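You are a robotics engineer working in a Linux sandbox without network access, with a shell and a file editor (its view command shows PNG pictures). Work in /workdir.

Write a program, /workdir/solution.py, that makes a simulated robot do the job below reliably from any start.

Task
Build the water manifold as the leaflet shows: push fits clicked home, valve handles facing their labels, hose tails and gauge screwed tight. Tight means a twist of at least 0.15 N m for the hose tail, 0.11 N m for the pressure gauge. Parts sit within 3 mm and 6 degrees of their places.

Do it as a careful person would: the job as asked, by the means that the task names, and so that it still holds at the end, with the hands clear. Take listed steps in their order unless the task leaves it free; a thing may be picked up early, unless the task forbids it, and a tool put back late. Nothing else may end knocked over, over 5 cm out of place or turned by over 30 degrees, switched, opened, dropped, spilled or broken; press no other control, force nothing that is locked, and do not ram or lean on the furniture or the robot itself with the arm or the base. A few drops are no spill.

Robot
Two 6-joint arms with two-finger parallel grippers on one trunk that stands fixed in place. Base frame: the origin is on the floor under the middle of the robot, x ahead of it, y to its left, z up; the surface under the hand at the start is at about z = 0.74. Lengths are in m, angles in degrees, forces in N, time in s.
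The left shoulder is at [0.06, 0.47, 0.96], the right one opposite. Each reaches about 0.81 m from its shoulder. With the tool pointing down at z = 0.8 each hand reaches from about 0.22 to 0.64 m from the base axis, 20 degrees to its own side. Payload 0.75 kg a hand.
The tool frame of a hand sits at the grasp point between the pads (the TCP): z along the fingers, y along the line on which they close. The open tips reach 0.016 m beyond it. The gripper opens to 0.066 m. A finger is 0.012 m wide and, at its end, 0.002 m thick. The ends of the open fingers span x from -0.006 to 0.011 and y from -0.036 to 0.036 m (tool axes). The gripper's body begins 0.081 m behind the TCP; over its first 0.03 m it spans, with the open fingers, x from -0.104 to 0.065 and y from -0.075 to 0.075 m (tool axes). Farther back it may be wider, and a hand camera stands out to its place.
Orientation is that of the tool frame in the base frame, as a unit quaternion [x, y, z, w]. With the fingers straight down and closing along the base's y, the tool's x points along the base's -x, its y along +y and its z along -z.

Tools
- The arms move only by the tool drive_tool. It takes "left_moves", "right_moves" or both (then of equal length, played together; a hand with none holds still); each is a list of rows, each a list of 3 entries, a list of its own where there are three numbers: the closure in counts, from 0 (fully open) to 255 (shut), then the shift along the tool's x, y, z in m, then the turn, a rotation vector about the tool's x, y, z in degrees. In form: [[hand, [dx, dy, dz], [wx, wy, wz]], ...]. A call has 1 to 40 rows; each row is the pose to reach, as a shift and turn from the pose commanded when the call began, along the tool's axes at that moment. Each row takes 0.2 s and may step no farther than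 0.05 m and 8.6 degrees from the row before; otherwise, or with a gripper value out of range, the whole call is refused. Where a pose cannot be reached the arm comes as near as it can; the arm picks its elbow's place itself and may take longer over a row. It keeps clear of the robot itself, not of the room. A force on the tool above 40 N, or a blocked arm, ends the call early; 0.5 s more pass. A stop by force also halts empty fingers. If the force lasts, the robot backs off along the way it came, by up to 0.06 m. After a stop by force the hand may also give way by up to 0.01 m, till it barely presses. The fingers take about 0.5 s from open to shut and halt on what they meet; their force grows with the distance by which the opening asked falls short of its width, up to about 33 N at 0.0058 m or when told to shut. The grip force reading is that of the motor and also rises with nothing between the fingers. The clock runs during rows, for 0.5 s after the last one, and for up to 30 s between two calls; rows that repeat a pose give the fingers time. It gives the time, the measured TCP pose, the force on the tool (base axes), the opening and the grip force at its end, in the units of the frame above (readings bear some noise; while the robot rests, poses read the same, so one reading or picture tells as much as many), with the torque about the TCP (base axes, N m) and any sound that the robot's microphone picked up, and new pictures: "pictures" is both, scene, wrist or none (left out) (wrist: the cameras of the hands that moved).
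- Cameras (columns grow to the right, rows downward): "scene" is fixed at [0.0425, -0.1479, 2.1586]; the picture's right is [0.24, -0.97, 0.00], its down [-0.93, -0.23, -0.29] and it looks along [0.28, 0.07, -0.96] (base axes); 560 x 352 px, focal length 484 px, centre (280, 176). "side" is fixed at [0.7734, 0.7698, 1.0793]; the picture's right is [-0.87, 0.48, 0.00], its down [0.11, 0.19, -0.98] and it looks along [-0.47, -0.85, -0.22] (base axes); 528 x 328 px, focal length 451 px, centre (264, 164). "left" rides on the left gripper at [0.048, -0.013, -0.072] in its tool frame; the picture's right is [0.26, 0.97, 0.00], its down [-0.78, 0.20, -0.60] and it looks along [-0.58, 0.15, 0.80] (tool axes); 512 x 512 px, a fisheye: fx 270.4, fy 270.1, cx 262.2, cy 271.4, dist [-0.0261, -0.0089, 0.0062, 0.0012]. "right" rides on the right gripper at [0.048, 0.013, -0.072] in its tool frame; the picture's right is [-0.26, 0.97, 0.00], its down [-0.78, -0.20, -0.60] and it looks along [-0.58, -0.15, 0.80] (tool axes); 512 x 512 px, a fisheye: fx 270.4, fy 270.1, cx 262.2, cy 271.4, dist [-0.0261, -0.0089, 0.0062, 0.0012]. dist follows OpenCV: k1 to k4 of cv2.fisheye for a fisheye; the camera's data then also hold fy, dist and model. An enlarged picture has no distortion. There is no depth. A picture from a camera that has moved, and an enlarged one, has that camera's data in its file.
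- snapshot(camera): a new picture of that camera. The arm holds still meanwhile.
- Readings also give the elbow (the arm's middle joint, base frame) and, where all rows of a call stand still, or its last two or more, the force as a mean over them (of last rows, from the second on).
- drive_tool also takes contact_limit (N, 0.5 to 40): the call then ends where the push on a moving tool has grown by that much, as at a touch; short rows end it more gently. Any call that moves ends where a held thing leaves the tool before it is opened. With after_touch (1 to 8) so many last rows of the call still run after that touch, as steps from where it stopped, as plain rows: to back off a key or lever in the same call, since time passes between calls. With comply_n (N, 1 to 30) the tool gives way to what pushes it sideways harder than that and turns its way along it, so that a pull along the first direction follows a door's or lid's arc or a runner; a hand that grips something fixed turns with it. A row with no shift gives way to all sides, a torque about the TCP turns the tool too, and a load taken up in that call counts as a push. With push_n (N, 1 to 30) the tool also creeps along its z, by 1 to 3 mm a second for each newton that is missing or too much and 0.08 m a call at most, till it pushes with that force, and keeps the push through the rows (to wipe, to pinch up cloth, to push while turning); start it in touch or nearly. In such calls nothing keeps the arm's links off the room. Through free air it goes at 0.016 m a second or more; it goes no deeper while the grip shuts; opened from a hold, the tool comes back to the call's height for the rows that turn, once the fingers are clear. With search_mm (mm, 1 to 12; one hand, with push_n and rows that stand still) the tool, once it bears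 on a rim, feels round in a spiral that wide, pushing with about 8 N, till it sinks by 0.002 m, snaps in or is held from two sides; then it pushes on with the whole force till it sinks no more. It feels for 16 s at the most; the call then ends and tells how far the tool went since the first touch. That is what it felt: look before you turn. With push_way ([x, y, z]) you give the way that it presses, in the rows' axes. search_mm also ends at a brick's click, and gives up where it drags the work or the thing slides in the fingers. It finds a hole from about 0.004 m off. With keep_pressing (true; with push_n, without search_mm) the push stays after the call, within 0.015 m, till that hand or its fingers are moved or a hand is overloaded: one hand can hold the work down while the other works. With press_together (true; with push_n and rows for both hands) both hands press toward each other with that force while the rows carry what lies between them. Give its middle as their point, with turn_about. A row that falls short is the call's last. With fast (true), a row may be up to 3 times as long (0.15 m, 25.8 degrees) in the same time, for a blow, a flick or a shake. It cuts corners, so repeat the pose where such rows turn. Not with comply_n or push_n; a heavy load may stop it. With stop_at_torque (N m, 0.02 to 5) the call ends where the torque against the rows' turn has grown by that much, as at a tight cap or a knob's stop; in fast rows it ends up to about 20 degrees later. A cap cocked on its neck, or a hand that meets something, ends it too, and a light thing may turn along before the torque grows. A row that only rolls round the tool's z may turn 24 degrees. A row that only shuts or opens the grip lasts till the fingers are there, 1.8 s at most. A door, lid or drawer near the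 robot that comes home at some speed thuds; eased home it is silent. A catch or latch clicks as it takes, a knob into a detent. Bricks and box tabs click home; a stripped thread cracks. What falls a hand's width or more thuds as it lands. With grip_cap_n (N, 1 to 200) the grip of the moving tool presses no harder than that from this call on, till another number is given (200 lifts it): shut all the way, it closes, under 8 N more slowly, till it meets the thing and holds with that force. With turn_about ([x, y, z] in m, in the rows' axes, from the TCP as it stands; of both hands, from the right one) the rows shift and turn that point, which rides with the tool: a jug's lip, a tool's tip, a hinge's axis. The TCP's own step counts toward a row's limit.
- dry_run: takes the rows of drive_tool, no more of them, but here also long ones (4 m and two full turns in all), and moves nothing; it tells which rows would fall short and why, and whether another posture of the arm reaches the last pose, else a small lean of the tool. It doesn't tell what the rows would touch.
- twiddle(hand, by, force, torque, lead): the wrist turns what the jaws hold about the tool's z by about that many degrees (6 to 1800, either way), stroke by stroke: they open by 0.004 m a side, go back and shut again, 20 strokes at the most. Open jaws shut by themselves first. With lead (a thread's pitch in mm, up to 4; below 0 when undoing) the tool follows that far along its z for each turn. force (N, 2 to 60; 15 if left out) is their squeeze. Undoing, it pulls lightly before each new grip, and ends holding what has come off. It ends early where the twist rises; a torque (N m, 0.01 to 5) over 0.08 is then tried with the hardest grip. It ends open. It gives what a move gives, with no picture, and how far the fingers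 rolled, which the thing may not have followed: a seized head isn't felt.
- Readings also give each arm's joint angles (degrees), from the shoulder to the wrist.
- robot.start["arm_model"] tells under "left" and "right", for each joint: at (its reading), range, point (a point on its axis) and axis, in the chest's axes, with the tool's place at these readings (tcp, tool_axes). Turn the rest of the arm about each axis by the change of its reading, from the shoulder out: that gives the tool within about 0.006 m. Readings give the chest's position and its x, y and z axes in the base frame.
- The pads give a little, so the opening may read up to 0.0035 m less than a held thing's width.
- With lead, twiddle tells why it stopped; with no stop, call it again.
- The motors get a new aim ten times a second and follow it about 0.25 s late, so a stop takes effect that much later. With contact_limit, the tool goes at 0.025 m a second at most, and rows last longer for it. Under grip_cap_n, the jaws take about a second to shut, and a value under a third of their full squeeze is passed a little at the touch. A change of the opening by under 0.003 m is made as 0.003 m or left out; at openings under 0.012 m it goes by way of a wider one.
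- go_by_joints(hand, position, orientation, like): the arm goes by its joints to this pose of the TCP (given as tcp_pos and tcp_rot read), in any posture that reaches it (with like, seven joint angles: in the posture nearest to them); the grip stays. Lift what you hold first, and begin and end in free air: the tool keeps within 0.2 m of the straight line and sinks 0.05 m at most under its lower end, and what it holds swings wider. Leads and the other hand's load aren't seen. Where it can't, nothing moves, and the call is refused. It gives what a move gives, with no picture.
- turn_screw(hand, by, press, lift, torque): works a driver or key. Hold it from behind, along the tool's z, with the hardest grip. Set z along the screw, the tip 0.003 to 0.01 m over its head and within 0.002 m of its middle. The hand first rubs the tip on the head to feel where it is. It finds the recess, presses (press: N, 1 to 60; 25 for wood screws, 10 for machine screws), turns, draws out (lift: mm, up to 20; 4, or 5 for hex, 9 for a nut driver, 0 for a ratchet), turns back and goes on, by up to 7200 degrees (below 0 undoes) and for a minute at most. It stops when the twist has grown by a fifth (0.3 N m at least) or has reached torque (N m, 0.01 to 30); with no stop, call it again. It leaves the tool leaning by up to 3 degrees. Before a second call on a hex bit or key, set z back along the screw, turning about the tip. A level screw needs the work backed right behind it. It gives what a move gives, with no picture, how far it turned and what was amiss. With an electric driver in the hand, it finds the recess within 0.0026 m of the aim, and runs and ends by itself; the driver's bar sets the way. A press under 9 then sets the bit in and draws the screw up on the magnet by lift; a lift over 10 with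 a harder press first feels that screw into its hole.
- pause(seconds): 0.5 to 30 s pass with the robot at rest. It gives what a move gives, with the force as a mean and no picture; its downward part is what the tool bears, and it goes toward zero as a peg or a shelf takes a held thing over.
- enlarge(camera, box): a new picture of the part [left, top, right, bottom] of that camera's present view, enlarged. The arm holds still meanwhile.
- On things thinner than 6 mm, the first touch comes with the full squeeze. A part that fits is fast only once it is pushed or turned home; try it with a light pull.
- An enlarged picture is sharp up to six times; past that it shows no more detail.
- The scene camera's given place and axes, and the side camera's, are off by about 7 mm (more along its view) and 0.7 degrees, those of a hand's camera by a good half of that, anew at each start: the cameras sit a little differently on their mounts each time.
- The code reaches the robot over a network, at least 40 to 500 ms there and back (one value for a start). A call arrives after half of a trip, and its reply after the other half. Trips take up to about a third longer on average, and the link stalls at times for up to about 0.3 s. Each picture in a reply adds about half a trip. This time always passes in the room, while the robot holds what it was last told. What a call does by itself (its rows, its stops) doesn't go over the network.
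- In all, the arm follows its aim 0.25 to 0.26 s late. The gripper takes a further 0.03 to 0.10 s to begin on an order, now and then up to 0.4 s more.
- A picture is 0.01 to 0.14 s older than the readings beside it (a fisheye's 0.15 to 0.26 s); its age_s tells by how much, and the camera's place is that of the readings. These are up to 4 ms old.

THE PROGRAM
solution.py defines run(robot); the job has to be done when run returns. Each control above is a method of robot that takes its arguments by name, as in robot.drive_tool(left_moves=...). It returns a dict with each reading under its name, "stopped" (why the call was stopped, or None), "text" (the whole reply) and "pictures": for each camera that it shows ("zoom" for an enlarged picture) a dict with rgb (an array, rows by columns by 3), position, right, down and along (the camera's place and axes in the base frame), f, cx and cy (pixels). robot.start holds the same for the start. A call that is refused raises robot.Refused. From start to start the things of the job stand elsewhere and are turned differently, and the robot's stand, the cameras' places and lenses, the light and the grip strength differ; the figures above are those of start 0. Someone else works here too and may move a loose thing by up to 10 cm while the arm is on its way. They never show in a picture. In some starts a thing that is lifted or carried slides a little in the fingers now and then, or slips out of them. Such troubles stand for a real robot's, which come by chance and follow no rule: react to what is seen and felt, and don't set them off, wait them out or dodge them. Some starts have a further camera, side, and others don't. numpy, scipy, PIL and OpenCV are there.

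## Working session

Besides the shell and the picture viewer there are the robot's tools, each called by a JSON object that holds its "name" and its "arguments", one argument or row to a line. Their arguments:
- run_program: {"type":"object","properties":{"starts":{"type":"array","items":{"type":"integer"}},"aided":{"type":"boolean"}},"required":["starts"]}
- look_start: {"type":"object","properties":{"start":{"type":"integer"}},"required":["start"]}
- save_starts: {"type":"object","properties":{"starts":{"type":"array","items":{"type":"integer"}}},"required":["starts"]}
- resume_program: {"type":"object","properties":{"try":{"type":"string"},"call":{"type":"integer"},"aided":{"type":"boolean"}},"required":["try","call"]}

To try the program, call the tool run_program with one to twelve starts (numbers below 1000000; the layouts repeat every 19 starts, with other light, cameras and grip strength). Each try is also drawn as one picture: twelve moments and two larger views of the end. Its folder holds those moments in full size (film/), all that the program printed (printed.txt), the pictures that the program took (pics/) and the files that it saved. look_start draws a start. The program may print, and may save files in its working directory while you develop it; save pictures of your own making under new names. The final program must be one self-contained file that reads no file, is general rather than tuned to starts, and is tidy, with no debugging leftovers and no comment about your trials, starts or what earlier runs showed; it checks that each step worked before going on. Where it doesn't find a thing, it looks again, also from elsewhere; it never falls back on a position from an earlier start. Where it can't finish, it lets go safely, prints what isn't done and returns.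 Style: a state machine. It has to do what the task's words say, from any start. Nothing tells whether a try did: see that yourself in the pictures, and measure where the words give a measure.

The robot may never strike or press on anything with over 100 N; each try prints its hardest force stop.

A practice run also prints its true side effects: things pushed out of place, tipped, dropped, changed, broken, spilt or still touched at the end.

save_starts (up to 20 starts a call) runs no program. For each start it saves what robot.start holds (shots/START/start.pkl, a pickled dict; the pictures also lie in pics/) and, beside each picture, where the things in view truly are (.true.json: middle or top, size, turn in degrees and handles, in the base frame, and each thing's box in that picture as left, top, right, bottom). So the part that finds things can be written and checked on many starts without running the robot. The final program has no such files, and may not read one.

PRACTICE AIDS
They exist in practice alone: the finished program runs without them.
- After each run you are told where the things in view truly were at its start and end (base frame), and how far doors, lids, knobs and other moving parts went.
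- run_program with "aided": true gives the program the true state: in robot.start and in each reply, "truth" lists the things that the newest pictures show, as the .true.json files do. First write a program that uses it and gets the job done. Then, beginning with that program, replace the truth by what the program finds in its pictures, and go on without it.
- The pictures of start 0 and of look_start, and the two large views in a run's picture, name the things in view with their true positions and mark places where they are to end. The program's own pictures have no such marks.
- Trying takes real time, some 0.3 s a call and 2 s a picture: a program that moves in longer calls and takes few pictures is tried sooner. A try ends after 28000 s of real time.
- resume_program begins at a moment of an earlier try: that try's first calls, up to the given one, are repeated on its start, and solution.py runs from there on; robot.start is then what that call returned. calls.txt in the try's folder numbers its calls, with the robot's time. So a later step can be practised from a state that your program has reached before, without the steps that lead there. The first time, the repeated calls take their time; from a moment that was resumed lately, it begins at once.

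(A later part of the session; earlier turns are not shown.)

```bash
cd /workdir && cat src/40*
```

```text
# ---------------------------------------------------------------------------------- the arms
SHOULDER = dict(left=(0.06, 0.47, 0.96), right=(0.06, -0.47, 0.96))
UPPER_ARM, FOREARM, HAND_LENGTH = (0.06, 0.0, 0.3), 0.3, 0.1997
LOWEST = np.array([-40, -60, 30, -170, -100, -170])      # joint angles that the program keeps within
HIGHEST = np.array([85, 68, 152, 170, 115, 170])
LEAST_PITCH = 9                                          # the wrist is singular at zero
MOST_ROWS = 40
COMPLIANCE = np.array([0.13, 0.13, 0.11, 0.65, 0.35, 0.65])      # degrees per N m


def joint_frames(side, q):
    """The frames of the six joints and of the tool, in the base frame."""
    s = -1 if side == 'left' else 1
    q = np.moveaxis(np.asarray(q, float), -1, 0)
    links = (shift(*SHOULDER[side]) @ rz(s * q[0]), ry(q[1]), shift(*UPPER_ARM) @ ry(q[2] - 90),
             shift(FOREARM) @ rx(s * q[3]), ry(q[4]), rx(s * q[5]), shift(HAND_LENGTH) @ ry(90))
    return list(itertools.accumulate(links, np.matmul))


def forward(side, q):
    return joint_frames(side, q)[-1]


def inverse(side, T, flipped=False):
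    """The joint angles for tool poses (NaN where out of reach); flipped bends the wrist the other way."""
    s = -1 if side == 'left' else 1
    wrist = T[..., :3, 3] - HAND_LENGTH * T[..., :3, 2] - SHOULDER[side]
    azimuth, out, far = heading(wrist), np.hypot(wrist[..., 0], wrist[..., 1]), norm(wrist, axis=-1)
    upper, offset = norm(UPPER_ARM), deg(np.arctan2(UPPER_ARM[0], UPPER_ARM[2]))
    with np.errstate(invalid='ignore'):
        rise = np.arccos((upper ** 2 + far ** 2 - FOREARM ** 2) / (2 * upper * far))
        bend = np.arccos((far ** 2 - upper ** 2 - FOREARM ** 2) / (2 * upper * FOREARM))
    shoulder, elbow = deg(np.arctan2(out, wrist[..., 2]) - rise) - offset, deg(bend) + offset
    M = ry(90 - shoulder - elbow) @ rz(-azimuth) @ T @ ry(-90)
    way = np.where(flipped, -1, 1)
    return np.stack([s * azimuth, shoulder, elbow, s * deg(np.arctan2(way * M[..., 1, 0], -way * M[..., 2, 0])),
                     way * deg(np.arccos(np.clip(M[..., 0, 0], -1, 1))),
                     s * deg(np.arctan2(way * M[..., 0, 1], way * M[..., 0, 2]))], -1)


def jacobian(side, q, point=None):
    """How a point of the hand (the TCP if none) moves and turns with each joint, per radian."""
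    s = -1 if side == 'left' else 1
    frames = np.array(joint_frames(side, q))
    axes = frames[np.arange(6), :3, [2, 1, 1, 0, 1, 0]] * np.array([s, 1, 1, s, 1, s])[:, None]
    point = frames[6, :3, 3] if point is None else point
    return np.hstack([np.cross(axes, point - frames[:6, :3, 3]), axes]).T


def gravity_torques(side, q):
    frames = joint_frames(side, q)
    shoulder, elbow, wrist = (frames[k][:3, 3] for k in (0, 2, 3))
    masses = ((0.8, (shoulder + elbow) / 2, 2), (0.75, (elbow + wrist) / 2, 3),
              (1.0, wrist + 0.08 * frames[6][:3, 2], 6))
    return sum(-9.81 * kg * jacobian(side, q, at)[2] * (np.arange(6) < joints) for kg, at, joints in masses)


class Trouble(Exception):
    """A step did not go as planned; the state machine recovers from it."""


class Arm:
    """One arm: its calibration against the board, and moves that make up for sag and friction."""

    def __init__(self, robot, side, board):
        self.robot, self.side = robot, side
        self.board = board                  # the board's pose, as this arm finds it
        self.offsets = np.zeros(6)          # true joint angles less the readings
        self.cov = np.diag(np.r_[rad([1.5, 1.5, 1.5, 2.5, 2.5, 4]), 0.02, 0.02, 0.004, rad([0.1, 0.1, 0.8])] ** 2)
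        self.mount = None                   # the tool's pose in the hand camera's frame
        self.tint = None                    # that camera's colour cast
        self.bias = np.zeros(6)             # the lag of each joint that the model of sag and friction misses
        self.closure, self.squeeze, self.heard = 0, 200, ''
        self.take(robot.start)
        self.at_rest()

    def at_rest(self):
        """Takes the motors' command to be what holds the arm where it is, as it is after any stop."""
        self.way = np.zeros(6)
        self.command = self.q + self.lead(self.q, self.way)

    def take(self, reply):
        """Notes the readings of a reply. The tool's pose reads finer than the joints, so both are used."""
        side = self.side
        q = np.delete(np.array(reply[side + '_joint angles'], float), 2)
        T = forward(side, q)
        turned = Rotation.from_quat(reply[side + '_tcp_rot']) * Rotation.from_matrix(T[:3, :3].T)
        weight = 1 / np.array([1e-4] * 3 + [6e-4] * 3)
        A = jacobian(side, q) * weight[:, None]
        miss = np.r_[reply[side + '_tcp_pos'] - T[:3, 3], turned.as_rotvec()] * weight
        self.q = q + deg(np.linalg.solve(A.T @ A + np.eye(6) / rad(0.035) ** 2, A.T @ miss))
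        self.opening = reply[side + '_opening']
        back = self.board[:3, :3].T
        self.force = back @ reply.get(side + '_mean force', reply[side + '_ft_force'])
        self.torque = back @ reply[side + '_ft_torque']
        self.reply = reply
        self.heard += ' '.join(re.findall('^heard:.*', reply['text'], re.MULTILINE))
        return reply

    def tool(self, q=None):
        """The tool's true pose on the board."""
        return inv(self.board) @ forward(self.side, (self.q if q is None else q) + self.offsets)

    def camera(self):
        return self.tool() @ inv(self.mount)

    def joints(self, T, flipped=None):
        """The joint readings at which the tool truly has the poses T."""
        return inverse(self.side, self.board @ T, self.q[4] < 0 if flipped is None else flipped) - self.offsets

    def sight(self):
        """How the board would seem to move with each error of the calibration."""
        J = jacobian(self.side, self.q + self.offsets, np.zeros(3))
        return np.hstack([-adjoint(inv(self.board)) @ J, np.eye(6)])

    def slack(self):
        """What the calibration cannot explain, as a motion of the board."""
        return spread(0.5, 0.25, self.tool() @ shift(z=-0.1))

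    def board_doubt(self):
        H = self.sight()
        return H @ self.cov @ H.T + self.slack()

    def calibrate(self, fit):
        """Learns from a fit of the board in this arm's camera."""
        H = self.sight()
        gain = self.cov @ H.T @ np.linalg.inv(self.board_doubt() + fit.cov)
        step = gain @ untwist(self.camera() @ fit.T)
        self.offsets = self.offsets + deg(step[:6])
        self.board = self.board @ twist(step[6:])
        self.cov = self.cov - gain @ H @ self.cov
        self.cov[6:, 6:] += spread([0.25, 0.25, 0], [0, 0, 0.04])      # the board is loose

    def lead(self, q, way, wrench=None):
        """How far the command must run ahead of joints that move that way, with that wrench on the work."""
        torque = gravity_torques(self.side, q)
        if wrench is not None:
            R = self.board[:3, :3]
            torque = torque - jacobian(self.side, q).T @ np.r_[R @ wrench[:3], R @ wrench[3:]]
        friction = np.array([0.1, 0.2, 0.33, 0.24, 0.22, 0.24]) + [0, 0.075, 0, 0, 0, 0] * np.abs(torque)
        return self.bias + [0, -0.15, 0, 0, -0.07, 0] - COMPLIANCE * torque + way * friction

    def go(self, q, splits=3):
        """Goes by the joints, in free air; where the robot finds no such way, in shorter legs."""
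        way = np.clip(self.way + (q - self.q) / 0.05, -1, 1)
        command = q + self.lead(q, way) - self.bias / 2
        aim = forward(self.side, command)
        try:
            self.take(self.robot.go_by_joints(
                hand=self.side, position=aim[:3, 3].tolist(), like=np.insert(command, 2, 0).tolist(),
                orientation=Rotation.from_matrix(aim[:3, :3]).as_quat().tolist()))
            self.command, self.way, self.bias = command, way, self.bias / 2
        except self.robot.Refused as refusal:
            log('REFUSED', splits, self.side, self.q.round(), q.round(), refusal)  #dev
            if splits:
                stops = self.q + np.outer((0.5, 0.35, 0.65), q - self.q)
                self.go(max(stops, key=lambda stop: min(abs(stop[4]), LEAST_PITCH)), splits - 1)
                self.go(q, splits - 1)
            elif q[4] * self.q[4] > 0:
                self.follow([q])
        self.check_arrival(q)

    def glide(self, q):
        """Goes the same way gently, in rows; these cannot pass a straight wrist."""
        n = int(np.ceil((np.abs(q - self.q) / [3, 3, 3, 6, 6, 6]).max()))
        path = np.linspace(self.q, q, n + 1)[1:]
        straight = np.flatnonzero(np.abs(path[:-1, 4]) < LEAST_PITCH)
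        if len(straight):
            self.follow(path[:straight[0]])
            self.go(path[straight[-1] + 1])
            path = path[straight[-1] + 2:]
        self.follow(path)
        self.check_arrival(q)

    def check_arrival(self, q):
        if self.reply['stopped'] or np.abs(self.q - q).max() > 5:
            self.at_rest()
            raise Trouble(f'the {self.side} arm did not get where it was sent')

    def send(self, commands, **options):
        """Plays joint commands as rows of drive_tool, with more rows between those too far apart."""
        steps = []
        for before, command in zip([self.command] + list(commands), commands):
            poses = forward(self.side, np.linspace(before, command, 9))
            d = np.array([untwist(T) for T in inv(poses[:-1]) @ poses[1:]]) * 8
            n = 1 + int(max(norm(d[:, :3], axis=1).max() / 0.04, deg(norm(d[:, 3:], axis=1)).max() / 7.5))
            steps += list(np.linspace(before, command, n + 1)[1:])
        pictures = options.pop('pictures', 'none')
        while steps:
            moves = [untwist(T) for T in inv(forward(self.side, self.command)) @ forward(self.side, steps[:MOST_ROWS])]
            moves = list(itertools.takewhile(lambda d: norm(d[3:]) < rad(150), moves))
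            rows = [[self.closure, d[:3].tolist(), deg(d[3:]).tolist()] for d in moves]
            try:
                self.take(self.robot.drive_tool(**{self.side + '_moves': rows}, **options, grip_cap_n=self.squeeze,
                                                pictures=pictures if len(rows) == len(steps) else 'none'))
            except self.robot.Refused as refusal:
                raise Trouble(f'the {self.side} arm refused a move: {refusal}')
            self.command, steps = steps[len(rows) - 1], steps[len(rows):]
            if self.reply['stopped']:
                self.at_rest()
                break
        return self.reply

    def follow(self, path, hold=0, wrench=None, joints=6, **options):
        """Follows joint angles, one row each; only so many joints from the shoulder get a new command.

        With a wrench it works against something, and a stop is no trouble."""
        if not len(path):
            return
        if not np.isfinite(path).all():
            raise Trouble(f'the {self.side} arm cannot reach there')
        commands, before, start = [], self.q, self.q
        for q in path:
            self.way = np.clip(self.way + (q - before) / 0.04, -1, 1)
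            commands.append(np.where(np.arange(6) < joints, q + self.lead(q, self.way, wrench), self.command))
            before = q
        stopped = self.send(commands + commands[-1:] * hold, **options)['stopped']
        if wrench is None:
            if stopped:
                raise Trouble(f'the {self.side} arm was {stopped}')
            asked = (np.abs(self.way) > 0.9) & (np.abs(path[-1] - start) > 0.04) & (np.arange(6) < joints)
            gain = np.array([0.6, 0.6, 0.6, 0.15, 0.5, 0.15])
            self.bias += asked * gain * np.clip(path[-1] - self.q, -0.4, 0.4)

    def line(self, goal, pace=0.02, **options):
        """Moves the tool straight to a pose, by the pace in each row."""
        start = self.tool()
        d = untwist(inv(start) @ goal)
        n = int(max(1, np.ceil(norm(d[:3]) / pace), np.ceil(deg(norm(d[3:])) / 5)))
        self.follow(self.joints(np.array([start @ twist(d * k / n) for k in range(1, n + 1)])), **options)

    def settle(self, point, goal, within=0.6 * MM, tries=4):
        """Brings a point of the hand (tool frame) to the goal, with the large joints alone."""
        for _ in range(tries):
            here = apply(self.tool(), point)
            if norm((goal - here) * [1, 1, 0.6]) < within:
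                break
            J = jacobian(self.side, self.q + self.offsets, apply(self.board, here))[:3, :3]
            step = deg(np.linalg.solve(J, self.board[:3, :3] @ (goal - here)))
            self.follow([self.q + np.r_[step, 0, 0, 0]], joints=3)
        return goal - apply(self.tool(), point)

    def grip(self, opening, squeeze=None, hold=0, **options):
        """Moves the fingers only."""
        self.closure = int(np.clip(255 * (1 - opening / WIDEST), 0, 255))
        self.squeeze = squeeze or self.squeeze
        return self.send([self.command] * (1 + hold), **options)
```

```bash
cd /workdir && cat src/50*
```

```text
# ---------------------------------------------------------------------------------- planning
BACK_OFF, LIFT = 0.055, 0.045       # the straight ways to and from a grip
FAR = 0.03                          # a gap wider than this is as good as any
LEAST_GAP = -1.8 * MM               # where nothing else will do, a finger may scrape along something
FINGER_GAPS = (0.008, 0.004)        # between an open finger and the part, at each side
AZIMUTHS = np.arange(0, 360, 15.0)
LEANS = (0, 15, 30, 40, 50, 58, 66, 75, 85, 95, 108, 117, 127, 140, 160, 180)
PLATFORM = box((-400, 205), (-620, 620), (0, 855))      # the robot's own, in the base frame


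class Part:
    """One part, where it is, and how far it has got: loose, held, laid (in its place) or fast."""

    def __init__(self, kind, T, *others):
        self.kind, self.T, self.state, self.solids = kind, T, 'loose', kind.solids
        self.others = others        # poses that would look much the same from where it was seen
        self.tried = False          # whether a try at its socket has shown which end is which

    @property
    def middle(self):
        return apply(self.T, self.kind.middle)

    @property
    def mouth(self):
        return apply(self.T, [0, 0, self.kind.length])

    def blocks(self):
        return [block.moved(self.T) for block in self.kind.blocks]


Leg = collections.namedtuple('Leg', 'cost part arm place')      # one arm takes one part to one place


def part_spheres(kind, in_hand):
    """A group of spheres, like those of the hand, for a part that it holds."""
    spheres = [(0, 0, z, kind.radius + 2 * MM) for z in np.linspace(6 * MM, kind.length - 6 * MM, 5)]
    if not kind.is_round:
        spheres += [(-0.03, 0, z, 0.01) for z in (0.018, 0.033, 0.048)]
    spheres = np.array(spheres)
    return np.c_[apply(in_hand, spheres[:, :3]), spheres[:, 3], np.zeros(len(spheres))]


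def clearance(tools, opening, blocks, groups=HAND):
    """The least gap between the blocks and the hand at each of these poses."""
    gaps = np.full(len(tools), FAR)
    if not len(tools):
        return gaps
    position, axes = tools[:, :3, 3], np.ascontiguousarray(np.swapaxes(tools[:, :3, :3], 1, 2))
    blocks = [b for b in blocks if b.distance(position[::1 + len(tools) // 400]).min() < 0.3]
    for group in groups:
        centre = group[:, :3].mean(0)
        size = (norm(group[:, :3] - centre, axis=1) + group[:, 3]).max()
        origin = position + axes[:, 1] * np.reshape(group[0, 4] * opening / 2, (-1, 1))
        middles = origin + centre @ axes
        for block in blocks:
            i = np.flatnonzero((block.distance(middles) - size < gaps) & (gaps > -4 * MM))
            if len(i):
                points = origin[i, None] + group[:, :3] @ axes[i]
                found = block.distance(points.reshape(-1, 3)).reshape(len(i), -1) - group[:, 3]
                gaps[i] = np.minimum(gaps[i], found.min(1))
    return gaps


def forearm_clearance(arm, q, blocks):
    frames = joint_frames(arm.side, q + arm.offsets)
    elbow, wrist = (apply(inv(arm.board), frames[k][:, :3, 3]) for k in (2, 3))
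    points = np.concatenate([wrist + t * (elbow - wrist) for t in (0.15, 0.35, 0.6)])
    tall = [b for b in blocks if b.frame[2, 3] + norm(b.half) > 0.09]
    return np.min([b.distance(points) for b in tall], 0).reshape(3, -1).min(0) - 0.04


def gap_cost(gap):
    scrape = np.where(gap < 0, 7 - 6000 * gap, 0)
    return np.where(gap > LEAST_GAP, 3 * np.exp(-np.maximum(gap, 0) / 0.0025) + scrape, np.inf)


def turning_cost(angle):
    return np.where(np.abs(wrap(angle)) < 1, 0, 2 + np.abs(wrap(angle)) / 90)


def joint_cost(q):
    """How near joint angles are to a limit, to full stretch or to the wrist's singularity."""
    pitch = np.abs(q[..., 4])
    cost = (np.maximum(48 - q[..., 2], 0) / 14) ** 2 + (np.maximum(25 - pitch, 0) / 14) ** 2
    cost += (np.maximum(np.abs(q[..., [3, 5]]) - 140, 0) ** 2).sum(-1) / 900 + 0.4 * (q[..., 4] < 0)
    return np.where(((q > LOWEST) & (q < HIGHEST)).all(-1) & (pitch > LEAST_PITCH), cost, np.inf)


def posture_costs(arm, tools, ways):
    """The cost of reaching each tool pose and the poses on the ways from it, and the joints for it."""
    cost, joints = np.full(len(tools), np.inf), np.zeros((len(tools), 6))
    wrist = apply(arm.board, tools[:, :3, 3] - HAND_LENGTH * tools[:, :3, 2])
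    i = np.flatnonzero((norm(wrist - SHOULDER[arm.side], axis=1) < 0.604) & (wrist[:, 0] > 0.13))
    plain = arm.joints(np.stack([tools[i]] + [way(tools[i]) for way in ways]), False)
    flipped = wrap((plain + arm.offsets) * [1, 1, 1, 1, -1, 1] + [0, 0, 0, 180, 0, 180]) - arm.offsets
    for q in (plain, flipped):
        each = joint_cost(q)
        smooth = (np.abs(q - q[0]).max((0, 2), initial=0) < 50) & (q[..., 4] * q[0, :, 4] > 0).all(0)
        total = np.where(smooth, 0.6 * each[0] + 0.4 * each.max(0), np.inf)
        better = total < cost[i]
        cost[i[better]], joints[i[better]] = total[better], q[0, better]
    return cost, joints


def backed_off(tools):
    return tools @ shift(z=-BACK_OFF)


def lifted(tools):
    return shift(z=LIFT) @ tools


def pad_point(back):
    """The middle of the pads, so far from the TCP toward the tips."""
    return shift(2.5 * MM + 0.1 * back, 0, back)


def open_width(width, gap):
    return np.minimum(width + 2 * gap, WIDEST)


class Grips:
    """The ways to hold a kind of part: tool poses in its frame, by style and by azimuth about its axis."""

    def __init__(self, kind):
        styles = np.array([(*station, lean, roll, back) for station in kind.stations for lean in LEANS
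                           for roll in (0, 180) for back in kind.backs])
        z, radius, cost, self.lean, self.roll, back = styles.T
        self.width = 2 * radius
        held = tool_turn(AZIMUTHS, self.lean[:, None], self.roll[:, None])
        self.poses = shift(z=z[:, None]) @ held @ inv(pad_point(back))[:, None]
        n = 1 if kind.is_round else len(AZIMUTHS)
        tools, width = self.poses[:, :n].reshape(-1, 4, 4), np.repeat(self.width, n)
        gap = np.full(len(tools), -FAR)
        i = np.flatnonzero(clearance(tools, width + 0.002, kind.blocks, FACES) > 0.5 * MM)
        gap[i] = np.min([clearance(tools[i] @ shift(z=-k * 0.012), width[i] + 0.008, kind.blocks) for k in range(3)], 0)
        near = np.where(gap > -0.5 * MM, gap_cost(gap + 0.5 * MM), np.inf)
        self.cost = (cost + (back / 0.01) ** 2 / 2)[:, None] + near.reshape(-1, n) + 0 * AZIMUTHS
        self.usable = np.isfinite(self.cost).any(1, keepdims=True)
        self.blind = (1.5 * (self.roll > 0) * (self.lean > 10) + 0.4 * (self.lean < 25))[:, None]     # a poor view
        self.feeble = 6 * (self.width < 0.02)[:, None]      # too narrow to twist with


class Planner:
    """Chooses grips, places to set parts down and paths, clear of everything known."""

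    def __init__(self, arms):
        self.arms = arms
        self.parts = []
        self.leaflet = []
        self.mirages = []       # parts that were not where they had been seen
        self.last = None        # the style of the grip that was planned last
        self.grips = {kind: Grips(kind) for kind in KINDS if kind not in VALVES}
        self.grips.update(dict.fromkeys(VALVES, Grips(VALVES[0])))

    def obstacles(self, *spared):
        """All but the supports, grown a little: a finger may brush a support, but nothing else."""
        blocks = FIXTURES[len(SUPPORTS):] + self.leaflet + [PLATFORM.moved(inv(self.arms[0].board))]
        blocks += [b for part in self.parts if part not in spared and part.state != 'held' for b in part.blocks()]
        return [Block(b.frame, b.half + 1.5 * MM, b.is_round) for b in blocks]

    def hold_costs(self, arm, tools, width, blocks, ways=(backed_off, lifted)):
        """For tool poses that hold a part so wide: their cost, their joints and how wide to open there."""
        cost, joints = posture_costs(arm, tools, ways)
        width, opening = np.full(len(tools), width), np.zeros(len(tools))
        i = np.flatnonzero(np.isfinite(cost))
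        shut = clearance(tools[i], width[i], SUPPORTS + blocks)
        cost[i[shut <= LEAST_GAP]] = np.inf
        i, shut = i[shut > LEAST_GAP], shut[shut > LEAST_GAP]
        if len(i):
            shut = np.minimum(shut, forearm_clearance(arm, joints[i], blocks))
        best = np.full(len(i), np.inf)
        for extra, gap in zip((0, 0.8), FINGER_GAPS):
            k = np.flatnonzero(best > extra + gap_cost(shut))
            wide, at = open_width(width[i[k]], gap), tools[i[k]]
            free = np.minimum(shut[k], clearance(at, wide, SUPPORTS + blocks))
            for back in (0.015, 0.035):
                free = np.minimum(free, clearance(at @ shift(z=-back), wide, blocks))
            total = extra + gap_cost(free)
            better = total < best[k]
            best[k[better]], opening[i[k[better]]] = total[better], wide[better]
        cost[i] += best
        return cost + 3 * tools[:, 2, 1] ** 2 + np.maximum(tools[:, 2, 2] + 0.45, 0), joints, opening

    def grip_costs(self, arm, kind, places, blocks, wanted, **options):
        """Tables by place, style and azimuth: the cost of the wanted grips, their joints and their opening."""
        grips, index = self.grips[kind], []
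        for n, place in enumerate(places):
            up = place[2] @ grips.poses
            lowest = np.min([up @ point for point in ((0.054, 0, -0.076, 1), (-0.1, 0, -0.111, 1))], 0)
            style, azimuth = np.nonzero(wanted & (up[..., 2] < 0.4) & (np.abs(up[..., 1]) < 0.75) & (lowest > 0.018))
            index.append(np.c_[0 * style + n, style, azimuth])
        n, style, azimuth = index = tuple(np.vstack(index).T)
        tools = np.array(places)[n] @ grips.poses[style, azimuth]
        shape = (len(places),) + grips.cost.shape
        tables = np.full(shape, np.inf, np.float32), np.zeros(shape + (6,), np.float32), np.zeros(shape, np.float32)
        for table, values in zip(tables, self.hold_costs(arm, tools, grips.width[style], blocks, **options)):
            table[index] = values
        return tables

    def pick_costs(self, arm, kind, places, blocks, wanted=True):
        """Costs by what stays the same while a part is carried: a round part's azimuth does not."""
        own = self.grips[kind].cost
        table = self.grip_costs(arm, kind, places, blocks, wanted & np.isfinite(own))[0] + own
        return table.min(-1, keepdims=True) if kind.is_round else table

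    def fit_costs(self, arm, kind, goal, blocks):
        """The same for a part's place in the manifold, where a valve may still be turned."""
        grips = self.grips[kind]
        table = self.grip_costs(arm, kind, [goal], blocks, grips.usable)[0][0] + grips.blind
        if kind.is_round:
            return (table + grips.cost).min(-1, keepdims=True)
        return grips.cost + (table[:, None] + turning_cost(AZIMUTHS - AZIMUTHS[:, None])).min(-1)

    @staticmethod
    def spots(blocks):
        """Free places on the board, spread along it, each with the room around it."""
        x, y = np.meshgrid(np.arange(-0.16, 0.125, 0.01), np.arange(-0.37, 0.375, 0.01))
        points = np.c_[x.ravel(), y.ravel(), np.full(x.size, (BOARD_TOP + 9) * MM)]
        room = np.min([b.distance(points) for b in SUPPORTS[2:] + blocks], 0)
        room = np.minimum(room, 0.035 + np.minimum(0.165 - np.abs(points[:, 0] + 0.02), 0.4 - np.abs(points[:, 1])))
        worth = np.minimum(room, 0.075) - 0.012 * (points[:, 0] > 0.06) - 0.02 * np.abs(points[:, 1])
        spots = []
        while len(spots) < 7 and worth.max() > 0:
            k = worth.argmax()
            spots.append((shift(*points[k, :2], BOARD_TOP * MM), room[k]))
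            worth[norm(points - points[k], axis=1) < 0.085] = 0
        return spots

    def rests(self, part, blocks):
        """Ways to set a part down for a new grip, and a cost for each."""
        kind, rests = part.kind, []
        for spot, room in self.spots(blocks):
            if room > np.hypot(*kind.corners[:, :2].T).max() + 0.008:
                stand = {'riser': 0.6, 'washer': 0.3, 'gauge': 0.8}.get(kind.family, 0)
                rests += [(spot @ rz(yaw) @ kind.upright, stand) for yaw in AZIMUTHS[::24 if kind.is_round else 2]]
            if room > np.hypot(kind.length / 2, kind.radius) + 0.012 and kind is not WASHER:
                lying = min(kind.lying, key=lambda T: norm(T[2, :3] - part.T[2, :3]))
                rests += [(spot @ rz(yaw) @ lying, 0.5) for yaw in AZIMUTHS[::3]]
        return [T for T, _ in rests], np.array([cost for _, cost in rests])

    def least_pick_cost(self, part, blocks):
        return min(self.pick_costs(arm, part.kind, [part.T], blocks).min() for arm in self.arms)

    def route(self, part, goal, spared=(), later=None):
        """The first leg of the cheapest way to bring a part to the goal, with up to two new grips.

        With later, the part is first set down where it can still be taken once these blocks are there."""
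        kind, blocks, regrip = part.kind, self.obstacles(part, *spared), 3.0
        picks = [self.pick_costs(arm, kind, [part.T], blocks)[0] for arm in self.arms]
        best = Leg(np.inf, part, None, None)
        if not any(np.isfinite(pick).any() for pick in picks):
            return best
        blocks = blocks + (later or [])
        fits = [self.fit_costs(arm, kind, goal, blocks) for arm in self.arms]
        for arm, pick, fit in zip(self.arms, picks, fits):
            if later is None and (pick + fit).min() < best.cost:
                best = Leg((pick + fit).min(), part, arm, goal)
        places, extra = self.rests(part, blocks)
        for regrips in (1, 2):
            if best.cost < regrip * regrips + 2.5 or not places:
                break
            rests = [self.pick_costs(arm, kind, places, blocks, np.isfinite(pick) | np.isfinite(fit) | (regrips > 1))
                     for arm, pick, fit in zip(self.arms, picks, fits)]
            onward = extra + regrip + np.min([(rest + fit).min((1, 2)) for rest, fit in zip(rests, fits)], 0)
            if regrips > 1:
                onward = extra + regrip + np.min([(rest + (rest + onward[:, None, None]).min(0)).min((1, 2))
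                                                  for rest in rests], 0)
            for arm, pick, rest in zip(self.arms, picks, rests):
                total = (pick + rest).min((1, 2)) + onward
                if total.min() < best.cost:
                    best = Leg(total.min(), part, arm, places[total.argmin()])
        return best

    def grip(self, arm, part, place, fitting, near=None):
        """The best grip that takes a part to that place: tool pose, joints, width and opening."""
        kind, blocks = part.kind, self.obstacles(part)
        grips = self.grips[kind]
        put = self.fit_costs(arm, kind, place, blocks) if fitting else self.pick_costs(arm, kind, [place], blocks)[0]
        cost, joints, opening = (table[0] for table in
                                 self.grip_costs(arm, kind, [part.T], blocks, np.isfinite(put + grips.cost)))
        total = cost + grips.cost + put + (0 if near is None else np.abs(joints - near).max(-1) / 40)
        key = np.unravel_index(total.argmin(), total.shape)
        if not np.isfinite(total[key]):
            return None
        self.last = grips, key[0]
        return part.T @ grips.poses[key], joints[key].astype(float), grips.width[key[0]], float(opening[key])

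    def regret(self):
        """Makes the last grip, and those like it, less likely to be chosen again."""
        if self.last:
            grips, style = self.last
            grips.cost[(grips.lean == grips.lean[style]) & (grips.roll == grips.roll[style])] += 1.5
        self.last = None

    def placing(self, arm, part, in_hand, width, place, fitting):
        """How to hold a part at a place, given how it sits in the hand: cost, tool pose, joints and opening."""
        turns = np.arange(0, 360, 5.0) if part.kind.is_round or fitting else np.zeros(1)
        tools = place @ rz(turns) @ inv(in_hand)
        cost, joints, opening = self.hold_costs(arm, tools, width, self.obstacles(part))
        k = (cost + (0 if part.kind.is_round else turning_cost(turns))).argmin()
        return cost[k], tools[k], joints[k], opening[k]

    def stroke(self, part, angle):
        """The best grip to turn a standing part about its axis by the angle, or as far as one stroke goes.

        Gives the arm, the tool's pose, its joints, the width, the opening and the stroke's angle."""
        grips, best = self.grips[part.kind], (np.inf, None)
        step, needed = int(np.sign(angle)), int(np.ceil(abs(angle) / AZIMUTHS[1]))
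        for arm in self.arms:
            cost, joints, opening = (table[0] for table in self.grip_costs(
                arm, part.kind, [part.T], self.obstacles(part), grips.usable & (grips.lean[:, None] < 100),
                ways=(backed_off,)))
            smooth = np.abs(np.roll(joints, -step, 1) - joints).max(-1) < 40
            worst, narrowest = cost, opening
            for k in range(1, min(needed, 16) + 1):
                worst = np.where(np.roll(smooth, (1 - k) * step, 1), np.maximum(worst, np.roll(cost, -k * step, 1)), np.inf)
                narrowest = np.minimum(narrowest, np.roll(opening, -k * step, 1))
                total = worst + grips.cost + grips.blind + grips.feeble + 1.5 * np.log2(np.ceil(needed / k))
                key = np.unravel_index(total.argmin(), total.shape)
                if total[key] < best[0]:
                    self.last = grips, key[0]
                    best = total[key], (arm, part.T @ grips.poses[key], joints[key].astype(float), grips.width[key[0]],
                                        float(narrowest[key]), step * min(abs(angle), k * AZIMUTHS[1]))
        return best[1]

    def viewpoint(self, arm, target, azimuth, lean, distance):
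        """The cost and the joints of a view of a point, with the fingers pointing at it about that way."""
        turns = tool_turn(AZIMUTHS, np.arange(0, 61, 15.0)[:, None]).reshape(-1, 4, 4)
        tools, blocks = shift(*target) @ turns @ shift(z=-distance), SUPPORTS + self.obstacles()
        cost, joints = posture_costs(arm, tools, ())
        gap = np.minimum(clearance(tools, WIDEST, blocks), forearm_clearance(arm, joints, blocks))
        cost += gap_cost(gap - 0.02) + angle_between(tools[:, :3, 2], tool_turn(azimuth, lean)[:3, 2]) / 20
        return cost.min(), joints[cost.argmin()]

    def path(self, arm, goal, load=()):
        """Joint angles to go by, from where the arm is to the goal; load holds a held part's spheres.

        The legs between random postures are taken for free until the most promising ones have been checked."""
        blocks, groups, random = SUPPORTS + self.obstacles(), HAND + list(load), np.random.default_rng(0)
        ends = np.array([arm.q, goal])

        def room(q):
            tools = arm.tool(q)
            gap = np.minimum(clearance(tools, arm.opening, blocks, groups), forearm_clearance(arm, q, blocks))
            return tools[:, :3, 3], gap

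        def risk(tcp):
            """Of losing a part that slips out there."""
            beyond = (tcp[..., 0] < -0.19) | (np.abs(tcp[..., 1]) > 0.45)
            return bool(load) * (2500 * np.maximum(tcp[..., 2] - 0.08, 0) + 1000 * beyond)

        def fine(tcp, gap):
            near = end_gaps - 0.2 * np.abs(end_gaps) - 2 * MM + 0.2 * norm(tcp[..., None, :] - end_points, axis=-1)
            return gap > np.minimum(near.min(-1), 0.022)

        end_points, end_gaps = room(ends)
        for count in (60, 250, 600):
            nodes = np.vstack([ends, self.waypoints(arm, ends, count, random)])
            tcp, gap = room(nodes)
            nodes, tcp = nodes[fine(tcp, gap)], tcp[fine(tcp, gap)]
            length = norm(tcp - tcp[:, None], axis=2)
            graph = 30 + np.abs(nodes - nodes[:, None]).max(2) + length * (100 + 0.8 * risk((tcp + tcp[:, None]) / 2))
            checked = np.eye(len(nodes), dtype=bool)
            for _ in range(40):
                far, before = dijkstra(graph, indices=[0, 1], return_predecessors=True)
                if np.isinf(far[1, 0]):
                    break
                stops = [0]
                while stops[-1] != 1:
                    stops.append(before[1, stops[-1]])
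                if checked[stops[:-1], stops[1:]].all():
                    return nodes[stops[1:]]
                promise = np.where(checked, np.inf, far[0, :, None] + graph + far[1])
                a, b = np.unravel_index(np.argsort(promise, axis=None)[:60], graph.shape)
                t = np.linspace(0, 1, 25)[:, None, None]
                way, gap = room((nodes[a] + t * (nodes[b] - nodes[a])).reshape(-1, 6))
                way, gap = way.reshape(len(t), -1, 3), gap.reshape(len(t), -1)
                free = fine(way, gap).all(0) & (norm(way - way[0] - t * (way[-1] - way[0]), axis=2).max(0) < 0.17)
                free &= way[..., 2].min(0) > np.minimum(way[0, :, 2], way[-1, :, 2]) - 0.035
                cost = 30 + np.abs(nodes[a] - nodes[b]).max(1) + 3000 * (FAR - gap.mean(0))
                cost += (norm(np.diff(way, axis=0), axis=2) * (100 + risk(way[1:]))).sum(0)
                graph[a, b] = graph[b, a] = np.where(free, cost, np.inf)
                checked[a, b] = checked[b, a] = True
        raise Trouble(f'no free path for the {arm.side} arm')

    @staticmethod
    def waypoints(arm, ends, count, random):
        """Postures above both ends of a way, drawn in toward the shoulder, and strewn about between them."""
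        t = np.clip(random.uniform(-0.3, 1.3, (count, 1)), 0, 1)
        q = ends[0] + t * (ends[1] - ends[0])
        q[:, 3:] += random.normal(0, 30, (count, 3)) * random.random((count, 1))
        tools, (a, b) = arm.tool(q), arm.tool(ends)[:, :3, 3]
        tools[:, :3, 3] = a + t * (b - a) + random.normal(0, 0.08, (count, 3)) * random.random((count, 1))
        tools[:, 2, 3] = random.uniform(0.07, 0.36, count)
        found = [arm.joints(tools, q[:, 4] < 0)]
        for end in ends:
            found.append(arm.joints(shift(z=np.array([0.03, 0.06, 0.12, 0.2])) @ arm.tool(end), end[4] < 0))
            found.append([np.r_[end[0], -12, 100, wrist] for wrist in (end[3:], (0, 60, 0))])
        found = np.vstack(found)
        return found[np.isfinite(joint_cost(found))]
```

```bash
cd /workdir && cat dev/log.py dev/cases.py dev/at.py dev/world.py dev/ed.py; ls tries 2>/dev/null | tail -15; ls
```

```text
import sys,pickle,time,traceback
sys.path.insert(0,'/workdir/dev')
LOG=open('log.txt','w'); CLOCK=[0.0]; CALLS=[]; DEV={}
def log(*a): print(f'{CLOCK[0]:6.1f}',*a,file=LOG,flush=True)
def show(T):
    d=untwist(T); return f'{(d[:3]*1000).round(1)} {deg(d[3:]).round(1)}'
np.set_printoptions(suppress=True,linewidth=200,precision=3,legacy="1.25")
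_take=Arm.take
def take(arm,reply):
    r=_take(arm,reply); CLOCK[0]=reply.get('t',CLOCK[0])
    if reply.get('stopped') and 'torque grew' not in reply['stopped']: log('STOP',reply['stopped'])
    for line in reply.get('text','').splitlines():
        if line.startswith('heard') or not line.startswith(('t:','left_','right_','chest','truth','stopped')) and line.strip() and 'joints allow' not in line: log('  TEXT',line[:200])
    CALLS.append((CLOCK[0],arm.side,getattr(arm,'command',None),arm.q,arm.force,arm.torque,arm.opening))
    return r
Arm.take=take
def state(arm,H,goal,t):
    T=arm.tool()@H.in_hand; log('   ',t,show(inv(shift(*goal[:3,3]))@T@inv(goal)@shift(*goal[:3,3])),'F',arm.force.round(1),'T',arm.torque.round(2))
def tell(arm,part,what=''):
    tr=arm.reply.get('truth') or []
    for x in tr:
        if x['name']=='manifold pipe': DEV['B']=shift(x['centre'][0],x['centre'][1],0.74)@rz(wrap(2*(x['yaw']+90))/2)
    if not tr or 'B' not in DEV: return
    for x in tr:
        c=apply(inv(DEV['B']),x['centre'])
        if 'manifold' not in x['name'] and norm((c-part.middle)*[1,1,0.3])<0.02: what+=f" | {x['name'].split()[-1]} {(c*1000).round()} y{x['yaw']+90:.0f} t{x.get('tilt')}"
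    log('  truth',what,'mine',(part.middle*1000).round())
FITS=[]
def note_fit(H,arm,view,part,T,T2,share):
    if share<0.55 and len(FITS)<24:
        import truth
        seen=inv(arm.camera()); o=H.around(arm,part)+[(H.fixed(part),seen)]
        FITS.append(truth.label(truth.draw(view,[(part.solids,seen@T,(255,0,0)),(part.solids,seen@T2,(0,255,0))],o,gamma=0.6),f'{CLOCK[0]:.0f} {part.kind.name} {share:.2f}'))
def dump_world(plan,name,**more):
    pickle.dump(dict(parts=[(p.kind.name,p.T,p.state) for p in plan.parts],leaflet=[(b.frame,b.half) for b in plan.leaflet],arms=[(a.side,a.q,a.board,a.offsets,a.opening,a.mount) for a in plan.arms],**more),open(f'{name}{CLOCK[0]:.0f}.pkl','wb'))
_path=Planner.path
def path_(plan,arm,goal,load=()):
    t=time.process_time()
    try: r=_path(plan,arm,goal,load)
    except Trouble: dump_world(plan,'path',side=arm.side,goal=goal,load=load); raise
    if load or len(r)>2: log('    path',len(r),'top',arm.tool(r)[:,2,3].max().round(2),round(time.process_time()-t,1))
    return r
Planner.path=path_
_recover=Builder.recover
def recover(b): dump_world(b.plan,'trouble',in_hand=b.hands.in_hand); return _recover(b)
Builder.recover=recover
class Counted:
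    """counts the calls, so that a checkpoint knows where to resume"""
    def __init__(self,robot): self._r=robot; self.start=robot.start; self.Refused=robot.Refused; self.n=0
    def __getattr__(self,name):
        f=getattr(self._r,name)
        def g(**k): r=f(**k); self.n+=1; return r
        return g
_choose=Builder.choose
def choose(b):
    done=sum(s.done for s in b.slots)
    if done!=DEV.get('done') and all(a.mount is not None for a in b.arms):
        DEV['done']=done; P=b.plan.parts
        st=dict(parts=[(p.kind.name,p.T,p.state,p.others) for p in P],slots=[(P.index(s.part) if s.part else None,s.done,s.turned) for s in b.slots],
            arms=[{k:v for k,v in vars(a).items() if k not in('robot','reply')} for a in b.arms],leaflet=[(x.frame,x.half) for x in b.plan.leaflet],sightings=b.sightings,
            start={k:v for k,v in b.robot.start.items()},B=DEV.get('B'),n=b.robot.n)
        st['start']['pictures']={k:{} for k in st['start']['pictures']}
        pickle.dump(st,open(f'ck{done}.pkl','wb')); log('CHECKPOINT',done,'call',b.robot.n)
    return _choose(b)
Builder.choose=choose
def resumed(robot,path):
    st=pickle.load(open(path,'rb')); now=robot.pause(seconds=0.5); robot.start=dict(st['start']); robot.n+=st['n']; b=Builder(robot); own={k.name:k for k in KINDS}
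    for n,T,state,others in st['parts']: p=Part(own[n],T,*others); p.state=state; b.plan.parts.append(p)
    for s,(i,done,turned) in zip(b.slots,st['slots']): s.part,s.done,s.turned=None if i is None else b.plan.parts[i],done,turned
    for a,v in zip(b.arms,st['arms']): vars(a).update(v); a.take(now)
    b.plan.leaflet=[Block(f,h) for f,h in st['leaflet']]; b.sightings=st['sightings']; b.start=b.choose; b.vetted=set(b.loose())
    if st['B'] is not None: DEV['B']=st['B']
    return b
def run(robot):
    import truth,os
    t0=time.process_time(); w0=time.time(); robot=Counted(robot)
    for x in robot.start.get('truth') or []:
        if x['name']=='manifold pipe': DEV['B']=shift(x['centre'][0],x['centre'][1],0.74)
    try: (resumed(robot,open('/workdir/dev/RESUME').read().strip()) if robot.start.get('t',1)>1 else Builder(robot)).run()
    except Exception: log(traceback.format_exc()); print(traceback.format_exc()[-600:])
    log('cpu',round(time.process_time()-t0),'wall',round(time.time()-w0))
    pickle.dump(CALLS,open('calls.pkl','wb'))
    if FITS: truth.sheet(FITS,4,'fits.png',0.6)
"""the close-ups of standing parts in runs, rebuilt offline"""
from world import *
import re,os
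from PIL import Image
def picture(f):
    d=json.load(open(f[:-4]+'.json')); d['rgb']=np.array(Image.open(f).convert('RGB')); return d
class Fake:
    def __init__(s,zoom): s.zoom=zoom
    def enlarge(s,**k): return dict(pictures=dict(zoom=s.zoom))
def cases(run,pattern=r'standing (\D+) '):
    d=f'/workdir/runs/{run}/'; L=open(d+'log.txt').read().splitlines(); calls=pickle.load(open(d+'calls.pkl','rb'))
    en=[float(l.split()[1]) for l in open(d+'calls.txt') if 'enlarge' in l]
    pics=sorted(glob.glob(d+'pics/*.png'),key=lambda f:int(os.path.basename(f).split('_')[0])); zooms=[i for i,f in enumerate(pics) if 'zoom' in f]
    ck=None; slot=None
    for n,l in enumerate(L):
        if 'CHECKPOINT' in l: ck=l.split()[2]
        if '##' in l: slot=l.split(None,3)[3].strip()
        m=re.search(pattern,l)
        if not m: continue
        t=float(l.split()[0]); k=next(i for i,x in enumerate(en) if x>=t); z=zooms[k]; w=next(f for f in pics[z::-1] if 'zoom' not in f)
        side='left' if 'left' in os.path.basename(w) else 'right'
        c=[c for c in calls if c[1]==side and c[0]<=t+0.06][-1]
        yield dict(run=run,t=t,kind=m[1].strip(),slot=slot,wide=w,zoom=pics[z],side=side,q=c[3],opening=c[6],ck=d+f'ck{ck}.pkl',line=l,truth=L[n+1])
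def rebuilt(c):
    st=pickle.load(open(c['ck'],'rb')); arms,plan=world(0)
    for a,v in zip(arms,st['arms']): vars(a).update(v)
    plan.parts=[]
    for n,T,state,_ in st['parts']: p=Part(OWN[n],T); p.state=state; plan.parts.append(p)
    arm=arms[c['side']=='right']; arm.q,arm.opening=c['q'],c['opening']; arm.reply=dict(pictures={arm.side:picture(c['wide'])})
    arm.cov=arm.cov*2
    H=Hands(Fake(picture(c['zoom'])),plan); slot=next(s for s in SLOTS if s.name==c['slot'])
    if slot.kind.name!=c['kind']: slot=slot.valve
    here=[p for p in plan.parts if p.kind is slot.kind and p.state!='loose' and norm(p.T[:2,3]-slot.goal[:2,3])<0.01]
    part=here[0] if here else next(p for p in plan.parts if p.kind is slot.kind and p.state=='loose')
    if not here: part.T,part.state=slot.goal,'laid'
    if slot.kind in VALVES and 'tail' in c['slot']:
        s=next(s for s in SLOTS if s.name==c['slot']); p=next(p for p in plan.parts if p.kind is TAIL and p.state=='loose'); p.T,p.state=s.goal,'fast'
    return H,arm,part,slot
"""at.py cols scale run:t[:w|z[:k]] ... : a sheet of the zooms taken last before those times (k: so many earlier; w: the wide picture before it)"""
import sys,cv2,numpy as np,glob,os
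def find(run,t,kind='z',k=0):
    d=f'/workdir/runs/{run}/'; en=[float(l.split()[1]) for l in open(d+'calls.txt') if 'enlarge' in l]
    pics=sorted(glob.glob(d+'pics/*.png'),key=lambda f:int(os.path.basename(f).split('_')[0])); zooms=[i for i,f in enumerate(pics) if 'zoom' in f]
    j=next((i for i,x in enumerate(en) if x>=t),len(en))-k; z=zooms[j]
    return (next(f for f in pics[z::-1] if 'zoom' not in f) if kind=='w' else pics[z]),en[j]
if __name__=='__main__':
    cols=int(sys.argv[1]); sc=float(sys.argv[2]); ims=[]; run=None
    for a in sys.argv[3:]:
        r,t,kind,k=(a.split(':')+['',''])[:4]; run=r or run; f,t=find(run,float(t),kind,-int(k or 0))
        im=cv2.imread(f); im=(255*(im/255.)**0.6).astype(np.uint8); cv2.putText(im,f'{run[4:]} {os.path.basename(f)[:-4]} t{t:.0f}',(4,22),0,0.8,(0,255,255),2); ims.append(im)
    h=max(i.shape[0] for i in ims); w=max(i.shape[1] for i in ims)
    ims=[np.pad(i,((0,h-i.shape[0]),(0,w-i.shape[1]),(0,0))) for i in ims]
    while len(ims)%cols: ims.append(ims[0]*0)
    cv2.imwrite('/workdir/pics/a.png',cv2.resize(np.vstack([np.hstack(ims[i:i+cols]) for i in range(0,len(ims),cols)]),None,fx=sc,fy=sc,interpolation=cv2.INTER_AREA))
from truth import *
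import t18,sol
sol.log=lambda *a:None
WORLDS=pickle.load(open('/workdir/dev/worlds.pkl','rb')); OWN={k.name:k for k in KINDS}
def leaflet_blocks(L): return [box((0,30),(-215,215),(-10,305)).moved(L)]
PL={}
def world(s):
    w=WORLDS[s]; arms=[Arm(t18.fake(s),side,w['B']) for side in('left','right')]
    plan=PL.setdefault(0,None) or Planner(arms); PL[0]=plan; plan.arms=arms; plan.leaflet=leaflet_blocks(w['L']); plan.parts=[Part(OWN[n],T) for n,T in w['parts']]
    for a in arms: a.q=PARKED.copy()
    return arms,plan
def dumped(path):
    d=pickle.load(open(path if path.startswith('/') else '/workdir/runs/'+path,'rb')); arms,plan=world(0)
    for a,(side,q,board,offsets,opening,mount) in zip(arms,d['arms']): a.q,a.board,a.offsets,a.opening,a.mount=q,board,offsets,opening,mount
    plan.leaflet=[Block(f,h) for f,h in d['leaflet']]; plan.parts=[]
    for n,T,st in d['parts']: p=Part(OWN[n],T); p.state=st; plan.parts.append(p)
    return arms,plan,d
SLOTS=[x for st in leaflet_steps() for x in st]
def sub(path,old,new,count=1):
    path='/workdir/src/'+path if '/' not in path else path
    s=open(path).read(); assert s.count(old)>=1,(path,old); open(path,'w').write(s.replace(old,new,count))
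def between(path,a,b,new):
    path='/workdir/src/'+path if '/' not in path else path
    s=open(path).read(); i=s.index(a); j=s.index(b,i) if b else len(s); open(path,'w').write(s[:i]+new+s[j:])
G,SH,F,M,A,P,S,H,B='00_geometry.py 10_shapes.py 20_fitting.py 30_models.py 40_arm.py 50_planning.py 60_survey.py 70_hands.py 80_builder.py'.split()
build.py
dev
pics
runs
shots
solution.py
src
start0
```

```bash
cd /workdir && ls runs | tail -14; for r in runs/028*; do grep -E "pick strainer|held strainer|dropping|standing strainer|TROUBLE.*wash|TROUBLE it does not sit" $r/log.txt | sed "s#^#${r:9} #" | cut -c1-150; done | awk '$1==0||$1==9||$1==16||$1==13' | head -120
```

```text
026_start0
027_start0
028_start0
028_start1
028_start10
028_start11
028_start13
028_start14
028_start16
028_start17
028_start3
028_start4
028_start7
028_start9
```

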